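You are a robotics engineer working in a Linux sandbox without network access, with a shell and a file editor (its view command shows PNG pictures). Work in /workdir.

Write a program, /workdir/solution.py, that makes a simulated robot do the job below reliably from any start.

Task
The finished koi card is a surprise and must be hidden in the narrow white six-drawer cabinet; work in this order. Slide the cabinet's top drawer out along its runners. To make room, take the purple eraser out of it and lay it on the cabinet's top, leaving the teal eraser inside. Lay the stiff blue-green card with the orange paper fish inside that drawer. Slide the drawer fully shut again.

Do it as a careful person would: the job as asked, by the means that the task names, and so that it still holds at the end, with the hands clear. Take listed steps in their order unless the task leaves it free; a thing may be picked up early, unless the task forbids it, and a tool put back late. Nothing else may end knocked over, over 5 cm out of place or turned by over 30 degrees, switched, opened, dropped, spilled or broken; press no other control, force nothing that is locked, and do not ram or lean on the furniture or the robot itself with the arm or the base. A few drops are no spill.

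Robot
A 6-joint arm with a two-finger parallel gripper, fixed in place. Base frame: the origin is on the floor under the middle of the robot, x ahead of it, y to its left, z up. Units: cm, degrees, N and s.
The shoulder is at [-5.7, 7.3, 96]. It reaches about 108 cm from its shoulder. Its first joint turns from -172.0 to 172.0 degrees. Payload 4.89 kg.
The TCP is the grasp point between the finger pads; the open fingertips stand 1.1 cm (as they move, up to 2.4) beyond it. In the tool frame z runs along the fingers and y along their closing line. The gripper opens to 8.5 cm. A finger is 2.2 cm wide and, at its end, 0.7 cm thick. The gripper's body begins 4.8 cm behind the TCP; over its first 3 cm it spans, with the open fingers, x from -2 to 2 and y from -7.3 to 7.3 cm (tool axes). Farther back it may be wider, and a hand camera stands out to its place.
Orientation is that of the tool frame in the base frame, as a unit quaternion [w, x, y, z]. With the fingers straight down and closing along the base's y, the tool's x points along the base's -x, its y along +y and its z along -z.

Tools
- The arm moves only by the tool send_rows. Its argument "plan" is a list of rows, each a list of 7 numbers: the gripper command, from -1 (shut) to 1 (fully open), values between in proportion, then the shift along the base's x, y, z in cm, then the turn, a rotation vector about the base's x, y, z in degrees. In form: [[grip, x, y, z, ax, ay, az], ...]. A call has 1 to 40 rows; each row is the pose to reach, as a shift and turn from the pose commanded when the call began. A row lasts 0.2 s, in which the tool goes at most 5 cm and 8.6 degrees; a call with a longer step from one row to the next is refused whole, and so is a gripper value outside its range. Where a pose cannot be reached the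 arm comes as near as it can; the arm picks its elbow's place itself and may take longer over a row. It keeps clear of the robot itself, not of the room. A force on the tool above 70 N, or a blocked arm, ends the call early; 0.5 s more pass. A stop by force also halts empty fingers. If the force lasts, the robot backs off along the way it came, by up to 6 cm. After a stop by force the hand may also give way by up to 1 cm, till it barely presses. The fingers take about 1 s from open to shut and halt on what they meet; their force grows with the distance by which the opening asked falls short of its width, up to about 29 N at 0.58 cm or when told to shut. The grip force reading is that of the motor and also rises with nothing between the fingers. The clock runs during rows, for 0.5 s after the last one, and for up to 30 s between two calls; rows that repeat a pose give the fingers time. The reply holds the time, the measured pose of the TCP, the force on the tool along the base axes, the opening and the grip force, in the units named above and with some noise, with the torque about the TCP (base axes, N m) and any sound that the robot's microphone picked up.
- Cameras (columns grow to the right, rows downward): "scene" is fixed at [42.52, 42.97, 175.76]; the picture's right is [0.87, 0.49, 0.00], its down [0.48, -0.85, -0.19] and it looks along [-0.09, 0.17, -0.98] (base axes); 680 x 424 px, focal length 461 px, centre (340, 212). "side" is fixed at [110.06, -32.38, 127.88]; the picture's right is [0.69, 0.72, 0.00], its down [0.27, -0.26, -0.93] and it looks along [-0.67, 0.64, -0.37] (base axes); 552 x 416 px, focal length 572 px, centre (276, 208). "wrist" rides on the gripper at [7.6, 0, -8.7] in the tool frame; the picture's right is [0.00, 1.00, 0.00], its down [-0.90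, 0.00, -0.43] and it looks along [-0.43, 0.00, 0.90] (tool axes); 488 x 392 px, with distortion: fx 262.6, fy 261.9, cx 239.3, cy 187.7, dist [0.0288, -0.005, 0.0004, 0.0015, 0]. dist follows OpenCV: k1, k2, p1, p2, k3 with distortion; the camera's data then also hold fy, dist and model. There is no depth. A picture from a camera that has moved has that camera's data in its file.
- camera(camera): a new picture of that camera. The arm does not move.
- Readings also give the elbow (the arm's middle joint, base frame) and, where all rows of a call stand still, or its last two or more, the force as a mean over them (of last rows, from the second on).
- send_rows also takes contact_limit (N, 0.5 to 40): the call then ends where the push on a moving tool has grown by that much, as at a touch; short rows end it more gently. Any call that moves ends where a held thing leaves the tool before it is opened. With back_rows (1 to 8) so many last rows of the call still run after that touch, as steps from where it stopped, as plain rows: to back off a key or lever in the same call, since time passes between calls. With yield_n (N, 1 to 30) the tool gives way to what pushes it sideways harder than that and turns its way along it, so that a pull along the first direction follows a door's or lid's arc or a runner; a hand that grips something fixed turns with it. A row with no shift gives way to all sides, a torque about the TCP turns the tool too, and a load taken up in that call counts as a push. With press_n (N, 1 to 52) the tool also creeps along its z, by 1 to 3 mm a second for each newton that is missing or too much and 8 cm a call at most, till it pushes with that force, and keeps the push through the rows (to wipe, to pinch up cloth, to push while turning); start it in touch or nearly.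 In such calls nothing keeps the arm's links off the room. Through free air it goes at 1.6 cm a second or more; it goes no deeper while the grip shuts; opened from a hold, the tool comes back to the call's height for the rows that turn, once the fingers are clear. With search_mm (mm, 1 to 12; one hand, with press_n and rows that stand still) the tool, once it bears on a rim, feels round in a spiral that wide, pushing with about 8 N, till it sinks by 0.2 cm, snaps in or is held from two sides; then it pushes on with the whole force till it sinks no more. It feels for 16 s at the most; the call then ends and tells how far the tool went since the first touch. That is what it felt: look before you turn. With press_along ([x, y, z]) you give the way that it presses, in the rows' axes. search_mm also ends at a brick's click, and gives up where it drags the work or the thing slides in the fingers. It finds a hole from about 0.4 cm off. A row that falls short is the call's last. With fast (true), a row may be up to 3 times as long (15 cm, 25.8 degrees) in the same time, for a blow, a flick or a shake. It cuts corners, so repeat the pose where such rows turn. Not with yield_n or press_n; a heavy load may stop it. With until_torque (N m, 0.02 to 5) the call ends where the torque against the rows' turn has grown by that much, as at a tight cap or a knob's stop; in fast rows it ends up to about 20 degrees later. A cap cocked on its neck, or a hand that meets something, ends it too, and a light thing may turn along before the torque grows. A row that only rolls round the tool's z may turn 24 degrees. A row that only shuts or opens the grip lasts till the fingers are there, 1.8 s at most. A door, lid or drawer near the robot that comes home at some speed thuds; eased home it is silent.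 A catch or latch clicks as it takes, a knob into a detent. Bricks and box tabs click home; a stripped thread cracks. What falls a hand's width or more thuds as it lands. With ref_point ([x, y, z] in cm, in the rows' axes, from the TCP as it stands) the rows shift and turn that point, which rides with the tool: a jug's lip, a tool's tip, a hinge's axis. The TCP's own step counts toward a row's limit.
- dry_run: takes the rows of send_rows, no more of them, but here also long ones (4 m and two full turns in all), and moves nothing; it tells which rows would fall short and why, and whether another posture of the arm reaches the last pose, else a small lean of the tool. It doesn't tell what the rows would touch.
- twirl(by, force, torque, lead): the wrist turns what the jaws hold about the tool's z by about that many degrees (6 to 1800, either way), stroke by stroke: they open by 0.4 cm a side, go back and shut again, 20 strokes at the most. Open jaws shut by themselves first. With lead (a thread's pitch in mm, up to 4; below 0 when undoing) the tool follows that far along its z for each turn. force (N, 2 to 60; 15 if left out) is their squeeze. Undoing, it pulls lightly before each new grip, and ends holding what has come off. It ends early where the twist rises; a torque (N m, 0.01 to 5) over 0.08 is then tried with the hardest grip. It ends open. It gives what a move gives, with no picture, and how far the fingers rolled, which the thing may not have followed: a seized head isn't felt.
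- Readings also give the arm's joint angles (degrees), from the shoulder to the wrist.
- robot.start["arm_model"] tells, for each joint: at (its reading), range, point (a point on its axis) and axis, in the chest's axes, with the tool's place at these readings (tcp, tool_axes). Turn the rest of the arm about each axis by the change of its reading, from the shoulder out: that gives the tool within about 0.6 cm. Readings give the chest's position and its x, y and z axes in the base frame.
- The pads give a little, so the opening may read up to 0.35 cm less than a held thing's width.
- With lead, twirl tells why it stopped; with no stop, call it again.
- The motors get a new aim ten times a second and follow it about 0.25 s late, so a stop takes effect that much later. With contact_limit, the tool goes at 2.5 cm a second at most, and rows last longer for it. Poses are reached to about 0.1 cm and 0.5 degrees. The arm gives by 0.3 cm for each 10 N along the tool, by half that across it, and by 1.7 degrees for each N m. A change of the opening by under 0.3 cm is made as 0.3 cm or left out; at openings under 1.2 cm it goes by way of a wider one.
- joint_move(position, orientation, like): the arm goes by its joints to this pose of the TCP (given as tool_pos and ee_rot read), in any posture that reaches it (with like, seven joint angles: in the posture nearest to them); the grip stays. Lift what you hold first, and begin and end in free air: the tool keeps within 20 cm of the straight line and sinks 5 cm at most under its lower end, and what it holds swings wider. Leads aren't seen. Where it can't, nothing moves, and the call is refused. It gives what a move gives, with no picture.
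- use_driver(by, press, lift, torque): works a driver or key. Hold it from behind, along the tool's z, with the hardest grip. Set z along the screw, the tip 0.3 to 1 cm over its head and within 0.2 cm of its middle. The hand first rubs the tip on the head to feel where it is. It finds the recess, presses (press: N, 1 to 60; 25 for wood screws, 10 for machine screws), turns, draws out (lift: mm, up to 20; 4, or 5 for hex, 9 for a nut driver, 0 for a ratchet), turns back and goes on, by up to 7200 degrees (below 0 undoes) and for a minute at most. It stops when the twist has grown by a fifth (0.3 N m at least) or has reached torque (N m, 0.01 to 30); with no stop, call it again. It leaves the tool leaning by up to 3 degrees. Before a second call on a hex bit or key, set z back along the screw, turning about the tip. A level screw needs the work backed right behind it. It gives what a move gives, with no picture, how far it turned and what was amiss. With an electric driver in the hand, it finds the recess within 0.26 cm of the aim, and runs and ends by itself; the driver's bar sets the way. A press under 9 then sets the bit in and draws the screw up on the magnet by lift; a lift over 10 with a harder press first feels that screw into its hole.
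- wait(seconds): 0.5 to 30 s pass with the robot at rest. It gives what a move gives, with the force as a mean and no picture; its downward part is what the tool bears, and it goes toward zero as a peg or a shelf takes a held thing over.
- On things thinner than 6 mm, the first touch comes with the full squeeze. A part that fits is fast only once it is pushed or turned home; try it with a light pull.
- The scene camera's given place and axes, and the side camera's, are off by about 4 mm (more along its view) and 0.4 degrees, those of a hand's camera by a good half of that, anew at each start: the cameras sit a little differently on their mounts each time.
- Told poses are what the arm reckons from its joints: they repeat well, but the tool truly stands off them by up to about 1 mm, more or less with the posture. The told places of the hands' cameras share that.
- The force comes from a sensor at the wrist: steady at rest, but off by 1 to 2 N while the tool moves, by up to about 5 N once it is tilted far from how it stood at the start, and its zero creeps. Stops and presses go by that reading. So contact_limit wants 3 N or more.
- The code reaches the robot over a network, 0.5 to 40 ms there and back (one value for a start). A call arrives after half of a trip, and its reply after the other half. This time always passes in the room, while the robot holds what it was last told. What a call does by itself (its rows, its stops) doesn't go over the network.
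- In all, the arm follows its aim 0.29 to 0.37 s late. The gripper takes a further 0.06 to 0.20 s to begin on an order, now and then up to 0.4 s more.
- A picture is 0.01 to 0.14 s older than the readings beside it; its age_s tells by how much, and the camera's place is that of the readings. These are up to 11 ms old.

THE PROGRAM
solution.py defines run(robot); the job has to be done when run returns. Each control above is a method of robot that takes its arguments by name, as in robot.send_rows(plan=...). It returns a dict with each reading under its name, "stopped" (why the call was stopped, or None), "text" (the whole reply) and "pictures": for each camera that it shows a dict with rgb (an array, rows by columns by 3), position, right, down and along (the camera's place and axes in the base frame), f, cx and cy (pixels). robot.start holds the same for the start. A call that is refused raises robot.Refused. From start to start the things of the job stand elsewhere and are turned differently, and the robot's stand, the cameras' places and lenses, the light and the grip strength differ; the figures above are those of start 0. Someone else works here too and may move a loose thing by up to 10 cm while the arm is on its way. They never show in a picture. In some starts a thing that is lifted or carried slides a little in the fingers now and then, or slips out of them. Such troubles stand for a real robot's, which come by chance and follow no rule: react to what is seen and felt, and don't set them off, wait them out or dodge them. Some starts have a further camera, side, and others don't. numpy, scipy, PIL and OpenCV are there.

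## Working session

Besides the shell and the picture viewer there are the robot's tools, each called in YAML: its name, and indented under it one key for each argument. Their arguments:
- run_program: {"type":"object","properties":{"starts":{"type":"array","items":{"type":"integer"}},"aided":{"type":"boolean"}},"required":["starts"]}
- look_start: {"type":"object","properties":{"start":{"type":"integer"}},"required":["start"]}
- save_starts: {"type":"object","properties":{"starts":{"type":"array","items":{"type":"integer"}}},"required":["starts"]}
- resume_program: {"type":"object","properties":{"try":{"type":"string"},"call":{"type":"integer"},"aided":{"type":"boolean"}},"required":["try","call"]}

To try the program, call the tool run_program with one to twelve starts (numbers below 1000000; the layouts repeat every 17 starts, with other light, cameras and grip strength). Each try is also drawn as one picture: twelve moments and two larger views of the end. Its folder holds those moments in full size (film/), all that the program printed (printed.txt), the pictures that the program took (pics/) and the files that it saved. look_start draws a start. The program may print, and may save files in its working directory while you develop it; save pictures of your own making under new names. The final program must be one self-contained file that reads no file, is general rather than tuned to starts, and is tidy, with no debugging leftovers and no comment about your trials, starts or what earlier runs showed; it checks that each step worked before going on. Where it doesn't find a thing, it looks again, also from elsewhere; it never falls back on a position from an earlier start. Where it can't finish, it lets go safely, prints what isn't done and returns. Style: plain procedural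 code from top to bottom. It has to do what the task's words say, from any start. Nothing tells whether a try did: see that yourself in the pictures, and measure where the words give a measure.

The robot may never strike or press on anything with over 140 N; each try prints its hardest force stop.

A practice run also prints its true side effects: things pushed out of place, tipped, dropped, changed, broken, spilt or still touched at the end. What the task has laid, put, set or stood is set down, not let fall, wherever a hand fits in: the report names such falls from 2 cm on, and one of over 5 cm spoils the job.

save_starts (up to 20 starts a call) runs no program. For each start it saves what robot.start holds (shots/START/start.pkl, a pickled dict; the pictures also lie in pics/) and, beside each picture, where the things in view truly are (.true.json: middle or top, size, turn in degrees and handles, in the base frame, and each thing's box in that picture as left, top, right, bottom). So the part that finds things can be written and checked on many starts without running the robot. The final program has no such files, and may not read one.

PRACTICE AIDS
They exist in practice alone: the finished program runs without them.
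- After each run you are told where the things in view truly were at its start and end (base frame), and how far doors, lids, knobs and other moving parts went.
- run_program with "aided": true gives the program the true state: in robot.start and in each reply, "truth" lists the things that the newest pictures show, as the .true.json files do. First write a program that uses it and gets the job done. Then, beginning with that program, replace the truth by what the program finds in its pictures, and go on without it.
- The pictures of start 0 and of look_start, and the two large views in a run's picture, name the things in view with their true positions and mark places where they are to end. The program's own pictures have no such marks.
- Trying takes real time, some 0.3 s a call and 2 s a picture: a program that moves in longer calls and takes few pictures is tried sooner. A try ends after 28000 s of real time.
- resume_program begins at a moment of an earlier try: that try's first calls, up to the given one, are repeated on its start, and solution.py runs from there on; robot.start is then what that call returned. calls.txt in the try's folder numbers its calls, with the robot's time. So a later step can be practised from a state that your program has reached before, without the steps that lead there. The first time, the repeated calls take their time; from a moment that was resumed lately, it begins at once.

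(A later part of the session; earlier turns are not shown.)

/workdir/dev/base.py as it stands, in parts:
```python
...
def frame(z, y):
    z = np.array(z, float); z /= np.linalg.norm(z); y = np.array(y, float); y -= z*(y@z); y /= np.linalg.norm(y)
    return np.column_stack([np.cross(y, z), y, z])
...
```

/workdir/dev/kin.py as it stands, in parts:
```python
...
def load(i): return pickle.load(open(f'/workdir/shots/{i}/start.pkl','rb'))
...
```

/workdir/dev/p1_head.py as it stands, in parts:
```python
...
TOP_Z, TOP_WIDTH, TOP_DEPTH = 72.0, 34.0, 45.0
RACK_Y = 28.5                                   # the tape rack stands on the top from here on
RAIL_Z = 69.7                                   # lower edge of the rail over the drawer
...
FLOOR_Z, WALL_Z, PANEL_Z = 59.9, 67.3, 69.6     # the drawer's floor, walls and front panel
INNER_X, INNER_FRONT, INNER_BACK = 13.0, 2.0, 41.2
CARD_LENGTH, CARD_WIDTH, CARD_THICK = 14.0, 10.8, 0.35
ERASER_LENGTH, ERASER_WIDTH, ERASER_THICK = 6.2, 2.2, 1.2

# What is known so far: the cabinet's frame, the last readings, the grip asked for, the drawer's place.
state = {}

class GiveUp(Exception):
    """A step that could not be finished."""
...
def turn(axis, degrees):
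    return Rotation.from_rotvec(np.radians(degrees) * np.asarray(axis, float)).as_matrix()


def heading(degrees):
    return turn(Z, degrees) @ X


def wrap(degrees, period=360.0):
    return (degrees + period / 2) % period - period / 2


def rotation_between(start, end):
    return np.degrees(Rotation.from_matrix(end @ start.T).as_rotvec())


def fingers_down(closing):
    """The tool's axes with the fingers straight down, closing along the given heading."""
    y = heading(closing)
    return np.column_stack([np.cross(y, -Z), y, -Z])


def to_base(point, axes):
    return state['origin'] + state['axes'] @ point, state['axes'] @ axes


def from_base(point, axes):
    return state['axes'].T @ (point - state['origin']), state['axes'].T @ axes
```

```bash
cd /workdir/dev; cat > p3_motion.py <<'E'
# ---------------------------------------------------------------- the hand, the arm and the room

def fingertip(opening):
    """How far the fingertips stand beyond the TCP."""
    return np.sqrt(5.75 ** 2 - (opening / 2 - 0.55) ** 2) - 3.3


def rod(start, end, radius=0.0):
    """A row of spheres (x, y, z, radius) between two points."""
    count = int(np.linalg.norm(np.subtract(end, start)) / max(0.7, radius / 2)) + 2
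    return np.column_stack([np.linspace(start, end, count), np.full(count, radius)])


def hand_shape(opening):
    """The hand as spheres in the tool's frame."""
    tip, half = fingertip(opening), opening / 2
    swing = 0.8 * (1 - opening / 8.5)
    knuckle_y, knuckle_z = 3.06 + 3.17 * np.cos(swing - 0.12), -8.5 + 3.17 * np.sin(swing - 0.12)
    parts = [rod((0, 0, -12), (0, 0, -26), 4.0), rod((8.2, 0, -9.9), (8.4, 0, -9.9), 2.2),
             rod((4, 0, -12.3), (7, 0, -11), 1.0)]
    for x, y in itertools.product((1, -1), repeat=2):
        parts += [rod((1.1 * x, half * y, tip), (1.1 * x, (half + 0.7) * y, tip)),
                  rod((1.2 * x, (half + 1.45) * y, tip - 0.7), (1.4 * x, (half + 1.45) * y, tip - 4.0)),
                  rod((0.8 * x, (half + 2.5) * y, tip - 5.0), (1.2 * x, knuckle_y * y, knuckle_z), 0.7),
                  rod((2.0 * x, (half + 1.0) * y, tip - 4.5), (2.0 * x, 1.5 * y, -8.0)),
                  rod((3.8 * x, 0, -9.8), (2.7 * x, 2.7 * y, -9.8)), rod((2.7 * x, 2.7 * y, -9.8), (0, 4.4 * y, -9.5)),
                  rod((-4.6 + 0.7 * x, 1.9 * y, -8.0), (-4.6 + 0.7 * x, 1.9 * y, -12.3))]
    return np.vstack(parts)


def placed(shape, point, axes):
    return np.column_stack([point + shape[:, :3] @ axes.T, shape[:, 3]])


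def box(xs, ys, zs):
    """An upright box as its middle, its half sizes and its yaw."""
    ends = np.array([xs, ys, zs], float)
    return np.concatenate([ends.mean(1), np.abs(ends[:, 1] - ends[:, 0]) / 2, [0.0]])


def thing_box(thing, z, length, width, height):
    return np.array([*thing['middle'], z + height / 2, length / 2, width / 2, height / 2, thing['yaw']])


def eraser_box(eraser):
    return thing_box(eraser, eraser['z'], ERASER_LENGTH, ERASER_WIDTH, ERASER_THICK)


def card_box(card):
    return thing_box(card, TOP_Z, CARD_LENGTH, CARD_WIDTH, CARD_THICK)


def furniture():
    """What the hand and the arm keep clear of, without the surfaces that they work on."""
    out, half = state['drawer'], TOP_WIDTH / 2
    boxes = [box((-half, half), (0, 0.6), (RAIL_Z, TOP_Z - 0.9)),
             box((10.5, 14.5), (-1.5, 0), (RAIL_Z - 0.3, TOP_Z - 0.3)),               # the lock
             box((-half, half), (RACK_Y, TOP_DEPTH), (TOP_Z, TOP_Z + 6)),
             box((-14.8, 14.8), (-out, INNER_FRONT - out), (58, PANEL_Z)),
             box((-INNER_X, INNER_X), (INNER_BACK - out, TOP_DEPTH), (58, WALL_Z)),
             box((22.5, 100), (-80, TOP_DEPTH), (0, 78)), box((31, 100), (-30, TOP_DEPTH), (78, 100))]  # the desk
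    for side in (1, -1):
        boxes += [box((side * INNER_X, side * (INNER_X + 0.7)), (-out, INNER_BACK - out), (58, WALL_Z)),
                  box((side * 14.7, side * half), (0, TOP_DEPTH), (0, TOP_Z - 0.9))]
    return boxes


def cabinet_top():
    return box((-TOP_WIDTH / 2, TOP_WIDTH / 2), (0, TOP_DEPTH), (RAIL_Z, TOP_Z))


def gaps(spheres, boxes):
    """The gap between each sphere and the nearest box."""
    boxes = np.array(boxes)
    cos, sin = np.cos(np.radians(boxes[:, 6])), np.sin(np.radians(boxes[:, 6]))
    x, y, z = np.moveaxis(spheres[:, None, :3] - boxes[:, :3], -1, 0)
    beyond = np.abs(np.stack([x * cos + y * sin, y * cos - x * sin, z], -1)) - boxes[:, 3:6]
    distance = np.linalg.norm(np.maximum(beyond, 0), axis=-1) + np.minimum(beyond.max(-1), 0)
    return distance.min(1) - spheres[:, 3]


def clearance(shape, poses, boxes):
    return gaps(np.vstack([placed(shape, *pose) for pose in poses]), boxes).min()


def arm_at(joints):
    """For these joint angles: the tool's pose, and each joint's point and axis, in the base frame."""
    model = state['arm']
    axes, shift, points, directions = np.eye(3), np.array(state['chest'], float), [], []
    rotations = Rotation.from_rotvec(np.radians(joints - model['at'])[:, None] * model['axis']).as_matrix()
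    for point, axis, rotation in zip(model['point'], model['axis'], rotations):
        points.append(shift + axes @ point)
        directions.append(axes @ axis)
        axes = axes @ rotation
        shift = points[-1] - axes @ point
    return shift + axes @ model['tcp'], axes @ model['tool_axes'].T, np.array(points), np.array(directions)


def arm_heading(point):
    """The heading, in the cabinet's frame, of the arm as it reaches for this point."""
    x, y, _ = point - from_base(state['arm']['point'][0] + state['chest'], np.eye(3))[0]
    return np.degrees(np.arctan2(y, x) - np.arcsin(min(1.0, 13.3 / np.hypot(x, y))))


def solve_arm(point, axes, wrist_over=False):
    """Joint angles for a pose, or None. With wrist_over, the wrist lies above a level hand instead of under it."""
    swing = wrap(arm_heading(point) + np.degrees(np.arctan2(state['axes'][1, 0], state['axes'][0, 0])))
    joints = np.array([swing, 45, 0, 95, 30, -60, 0] if wrist_over else [swing, 45, 0, 95, 150, 80, 0], float)
    point, axes = to_base(point, axes)
    twist = arm_at(joints)[1].T @ axes
    joints[6] = np.degrees(np.arctan2(twist[1, 0] - twist[0, 1], twist[0, 0] + twist[1, 1]))
    low, high = state['arm']['range'].T
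    for _ in range(40):
        tcp, tool, points, directions = arm_at(joints)
        miss = np.concatenate([point - tcp, 20 * np.radians(rotation_between(tool, axes))])
        if np.linalg.norm(miss) < 0.05:
            free = joints[3] > 12 and abs(joints[6]) < high[6] - 8 and (joints[5] < -12 if wrist_over else joints[5] > 12)
            return joints if free else None
        jacobian = np.vstack([np.cross(directions, tcp - points).T, 20 * directions.T])
        change = np.degrees(jacobian.T @ np.linalg.solve(jacobian @ jacobian.T + np.eye(6), miss))
        joints = joints + change * min(1.0, 25 / np.abs(change).max())
        joints[6] = wrap(joints[6])
        joints[:6] = np.clip(joints[:6], low[:6], high[:6])
    return None


def arm_fits(poses, wrist_over=False):
    """Whether the arm reaches these poses with its forearm and wrist clear of the furniture."""
    for pose in poses:
        joints = solve_arm(*pose, wrist_over)
        if joints is None:
            return False
        _, _, points, directions = arm_at(joints)
        elbow, forearm, wrist = (from_base(p, np.eye(3))[0] for p in points[3:6])
        inward = (wrist - forearm) / np.linalg.norm(wrist - forearm)
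        link = state['axes'].T @ directions[5]
        spheres = np.vstack([rod(elbow, forearm, 4.5), rod(forearm - 2 * inward, wrist, 4.5),
                             rod(wrist - 2.5 * link, wrist + 2.5 * link, 4.2)])
        if gaps(spheres, furniture() + [cabinet_top()]).min() < 1.0:
            return False
    return True


# ---------------------------------------------------------------- moving

def tool_pose():
    w, x, y, z = state['reading']['ee_rot']
    return from_base(np.array(state['reading']['tool_pos'], float), Rotation.from_quat([x, y, z, w]).as_matrix())


def opening_now():
    return state['reading']['gripper_width']


def lean_and_closing(point, axes):
    """A pose's lean from straight down, and its closing heading counted within the wrist's range."""
    normal = np.cross(-Z, axes[:, 2])
    lean = normal / max(np.linalg.norm(normal), 1e-9) * np.degrees(np.arccos(np.clip(-axes[2, 2], -1, 1)))
    closing = turn(lean, -1) @ axes[:, 1]
    middle = arm_heading(point) + 90
    return lean, middle + wrap(np.degrees(np.arctan2(closing[1], closing[0])) - middle)


def path_through(poses, step, degrees):
    """Poses along straight lines through the given ones, no farther apart than the step and the turn."""
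    path = []
    for start, end in zip(poses, poses[1:]):
        (lean0, closing0), (lean1, closing1) = lean_and_closing(*start), lean_and_closing(*end)
        angle = np.linalg.norm(lean1 - lean0) + abs(closing1 - closing0)
        count = max(1, int(np.ceil(max(np.linalg.norm(end[0] - start[0]) / step, angle / degrees))))
        for share in np.arange(1, count + 1) / count:
            axes = turn(lean0 + share * (lean1 - lean0), 1) @ fingers_down(closing0 + share * (closing1 - closing0))
            path.append((start[0] + share * (end[0] - start[0]), axes))
    return path


def rows_for(path):
    point, axes = tool_pose()
    grip = state['opening'] / 4.25 - 1
    return [[float(value) for value in (grip, *(state['axes'] @ (p - point)), *(state['axes'] @ rotation_between(axes, a)))]
            for p, a in path]


def move(robot, poses, opening=None, step=3.0, degrees=6.0, **options):
    """Go through the poses. True if the last one was reached and nothing ended the call."""
    if opening is not None:
        state['opening'] = opening
    path = path_through([tool_pose()] + list(poses), step, degrees)
    while path:
        start = tool_pose()[1]
        count = sum(1 for _ in itertools.takewhile(
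            lambda pose: np.linalg.norm(rotation_between(start, pose[1])) < 150, path[:38]))
        part, path = path[:max(count, 1)], path[max(count, 1):]
        state['reading'] = robot.send_rows(plan=rows_for(part + part[-1:]), **options)
        if state['reading']['stopped'] or np.linalg.norm(tool_pose()[0] - part[-1][0]) > 1.0:
            return False
    return True


def shift(robot, offset, **options):
    point, axes = tool_pose()
    return move(robot, [(point + offset, axes)], **options)


def set_grip(robot, opening, **options):
    state['opening'] = opening
    state['reading'] = robot.send_rows(plan=rows_for([tool_pose()] * 4), **options)


def in_reach(robot, poses):
    """Whether the robot itself says that it can go through these poses from where it is."""
    path = []
    for start, end in zip([tool_pose()] + poses, poses):
        path += path_through([start, end], 25.0, 60.0)
    return 'every row is in reach' in robot.dry_run(plan=rows_for(path))['text']


def way_to(point, axes):
    """Up, across above the cabinet and down to a pose."""
    here, now = tool_pose()
    level = max(here[2], point[2], CLEAR_Z)
    return [(np.append(here[:2], max(here[2], CLEAR_Z)), now), (np.append(point[:2], level), axes), (point, axes)]


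def travel(robot, point, axes, opening=None):
    """A move through free air, with the wrist in its usual posture."""
    if state['wrist_over']:
        swing_wrist(robot, False)
    return move(robot, way_to(point, axes), opening)


def swing_wrist(robot, over):
    """Change the wrist's posture, high above the drawer and with an empty hand."""
    point = np.array([0.0, -14.0, 98.0])
    here, now = tool_pose()
    move(robot, [(np.append(here[:2], max(here[2], CLEAR_Z)), now), (point, reaching(90, 30 if state['wrist_over'] else 80))])
    axes = reaching(90, 30 if over else 80)
    like = solve_arm(point, axes, over)
    if like is None:
        raise GiveUp('the wrist has no room to swing over')
    point, axes = to_base(point, axes)
    x, y, z, w = Rotation.from_matrix(axes).as_quat()
    state['reading'] = robot.joint_move(position=point.tolist(), orientation=[w, x, y, z], like=like.tolist())
    state['wrist_over'] = state['reading']['joint angles'][5] < 0
    if state['wrist_over'] != over:
        raise GiveUp('the wrist did not swing over')


def look(robot, camera='wrist'):
    return robot.camera(camera=camera)['pictures'][camera]


E
python3 - <<'E'
s=open('/workdir/dev/p1_head.py').read()
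s=s.replace('''def to_base(''','''def reaching(direction, pitch):
    """The tool's axes pointing along a heading and down by the pitch, with one finger above the other."""
    return fingers_down(direction) @ turn(X, pitch - 90)


def to_base(''')
s=s.replace('''
# What is known so far''','''
CLEAR_Z = 84.0                                  # from this height on the TCP travels freely
OVERHANG = 3.7                                  # how far the card is slid over the front edge
TIP_GAP = 0.9                                   # between the pinching fingertips and the cabinet

# What is known so far''')
open('/workdir/dev/p1_head.py','w').write(s)
E
cat > t_env.py <<'E'
import sys,pickle,json,time
exec(''.join(open(f'/workdir/dev/{n}.py').read() for n in ['p1_head','p2_vision','p3_motion']))
import os
if os.path.exists('/workdir/dev/p4_task.py'): exec(open('/workdir/dev/p4_task.py').read())
np.set_printoptions(precision=2,suppress=True,linewidth=200)
def truth(i):
    d={}
    for c in ['scene','wrist','side']:
        for t in json.load(open(f'/workdir/shots/{i}/pics/000_{c}.true.json'))['things']: d[t['name']]=t
    return d
def setup(i):
    s=pickle.load(open(f'/workdir/shots/{i}/start.pkl','rb')); T=truth(i)
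    yaw=T['paper cabinet top']['yaw']; o=np.array(T['paper cabinet top']['top'])*[1,1,0]-22.5*heading(yaw+90)
    state.update(origin=o,axes=turn(Z,yaw),drawer=36.3,reading=s,opening=8.5,wrist_over=False,chest=np.array(s['chest position']),arm={k:np.array(v,float) for k,v in s['arm_model'].items()})
    k=T['koi slider card']
    card={'middle':from_base(np.array(k['centre']),np.eye(3))[0][:2],'yaw':wrap(k['yaw']+180-yaw),'fish':4.4}
    r=pickle.load(open(f'/workdir/data/drawer_{i}.pkl','rb')); now=[t for t in r['truth'] if t['name']=='top paper cabinet drawer'][0]['now']
    E=[{'middle':from_base(np.array(t['centre']),np.eye(3))[0][:2]+[0,now-36.3],'yaw':wrap(t['yaw']-yaw),'z':FLOOR_Z} for t in r['truth'] if t['name']=='eraser']
    return card,E[0],E[1]
E
python3 - <<'E'
exec(open('t_env.py').read())
print(reaching(90,30), reaching(0,45))
for i in (0,12,6,14):
    setup(i); print(i)
    t=time.time()
    for n,p,a,o in [('swing',(0,-14,98),reaching(90,80),0),('swing',(0,-14,98),reaching(90,30),1),('pinch',(-8,-3,73.5),reaching(90,8),1),('pinch',(4,-7,73.5),reaching(90,8),1),('pinch',(-8,-14,76),reaching(90,8),1),
       ('lay',(0,-24,63),reaching(0,45),1),('lay',(0,-24,80),reaching(0,45),1),('lay45',(0,-24,63),reaching(45,55),1),('lay90',(0,-24,63),reaching(90,55),1),('er',(-10,-31,62),fingers_down(90),0),('er',(10,-10,62),fingers_down(180),0)]:
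        print('  ',n,solve_arm(np.array(p,float),a,o),arm_fits([(np.array(p,float),a)],o))
    print(time.time()-t, len(hand_shape(4)))
E
```

```text
[[-1.    0.    0.  ]
 [ 0.    0.5   0.87]
 [ 0.    0.87 -0.5 ]] [[ 0.    0.71  0.71]
 [ 1.    0.    0.  ]
 [ 0.    0.71 -0.71]]
0
   swing [ 52.79  20.23   0.    92.97 121.2   83.97  53.22] True
   swing [  40.33   23.56    0.     92.82  -15.35  -48.69 -120.49] True
   pinch [ 54.05  52.37   0.   101.65  54.17 -54.46 -95.76] True
   pinch [ 40.84  54.03   0.    97.11  49.   -41.48 -99.15] True
   pinch [ 44.68  43.67   0.   119.79  62.15 -45.24 -98.01] True
   lay [  64.94   60.9     0.     85.54  -10.61 -129.83  -33.47] True
   lay [  64.94   43.56    0.     87.59  -25.9  -129.83  -33.47] True
   lay45 [ 50.58  49.57   0.   103.72   8.17 -93.2  -85.42] True
   lay90 [  37.38   53.16    0.     99.29   -4.53  -62.89 -136.99] True
   er [ 53.08  46.57   0.   128.18 174.74  90.    53.09] True
   er [ 50.43  61.67   0.    78.17 139.86  89.99 -39.56] True
0.01907515525817871 209
12
   swing [ 50.41   5.78   0.   111.25 124.78  83.65  50.84] True
   swing [  32.99   10.56    0.    111.56  -14.59  -43.36 -127.63] True
   pinch [ 51.29  46.9    0.   121.02  67.7  -51.73 -96.38] True
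   pinch [  34.74   48.13    0.    116.45   60.73  -35.53 -101.35] True
   pinch [  37.11   40.55    0.    137.92   75.36  -37.84 -100.43] True
   lay [  65.38   54.21    0.    106.01    2.83 -130.    -32.95] True
   lay [  65.38   33.17    0.    108.17  -16.05 -130.01  -32.95] True
   lay45 [ 45.91  43.6    0.   123.5   22.1  -90.51 -89.26] True
   lay90 [  28.62   48.45    0.    118.46    5.45  -59.76 -146.34] True
   er [ 49.64  48.11   0.   145.06 193.17  90.01  49.63] True
   er [ 48.11  53.29   0.   100.66 153.97  90.   -41.9 ] True
0.018674135208129883 209
6
   swing [  0.32  10.78   0.   105.23 123.15  82.99  45.76] True
   swing [ -16.42   17.77    0.    102.94  -19.71  -40.46 -132.61] True
   pinch [ -0.34  48.4    0.   114.89  61.98 -45.21 -98.02] True
   pinch [ -14.36   50.79    0.    107.29   52.65  -31.56 -103.22] True
   pinch [ -14.19   41.53    0.    130.37   66.55  -31.73 -103.14] True
   lay [  12.23   53.86    0.    103.56    5.84 -126.48  -42.32] True
   lay [  12.23   33.67    0.    105.15  -12.77 -126.48  -42.32] True
   lay45 [ -6.33  45.25   0.   117.25  17.33 -86.37 -95.2 ] True
   lay90 [ -20.35   51.34    0.    109.05   -3.34  -58.58 -150.75] True
   er [ -2.63  46.74   0.   140.02 186.76  90.01  42.37] True
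   er [ -0.84  56.16   0.    92.5  148.66  90.   -45.84] True
0.018653392791748047 209
14
   swing [ 45.97  17.48   0.    96.54 121.24  83.06  46.42] True
   swing [  31.38   23.8     0.     93.69  -20.49  -42.32 -129.37] True
   pinch [ 45.56  51.04   0.   105.78  55.68 -46.12 -97.77] True
   pinch [  32.9    53.84    0.     97.88   47.21  -33.76 -102.14] True
   pinch [  33.9    43.24    0.    121.88   60.98  -34.74 -101.7 ] True
   lay [  56.71   56.81    0.     94.33   -0.11 -126.24  -42.88] True
   lay [  56.71   38.43    0.     95.83  -16.99 -126.25  -42.88] True
   lay45 [ 40.53  48.09   0.   107.96  10.97 -87.44 -93.66] True
   lay90 [  28.03   53.87    0.     99.71   -8.23  -59.59 -146.98] True
   er [ 43.65  46.23   0.   132.09 178.33  90.    43.66] True
   er [ 44.78  60.25   0.    81.69 141.96  89.99 -45.22] True
0.01819777488708496 209
```

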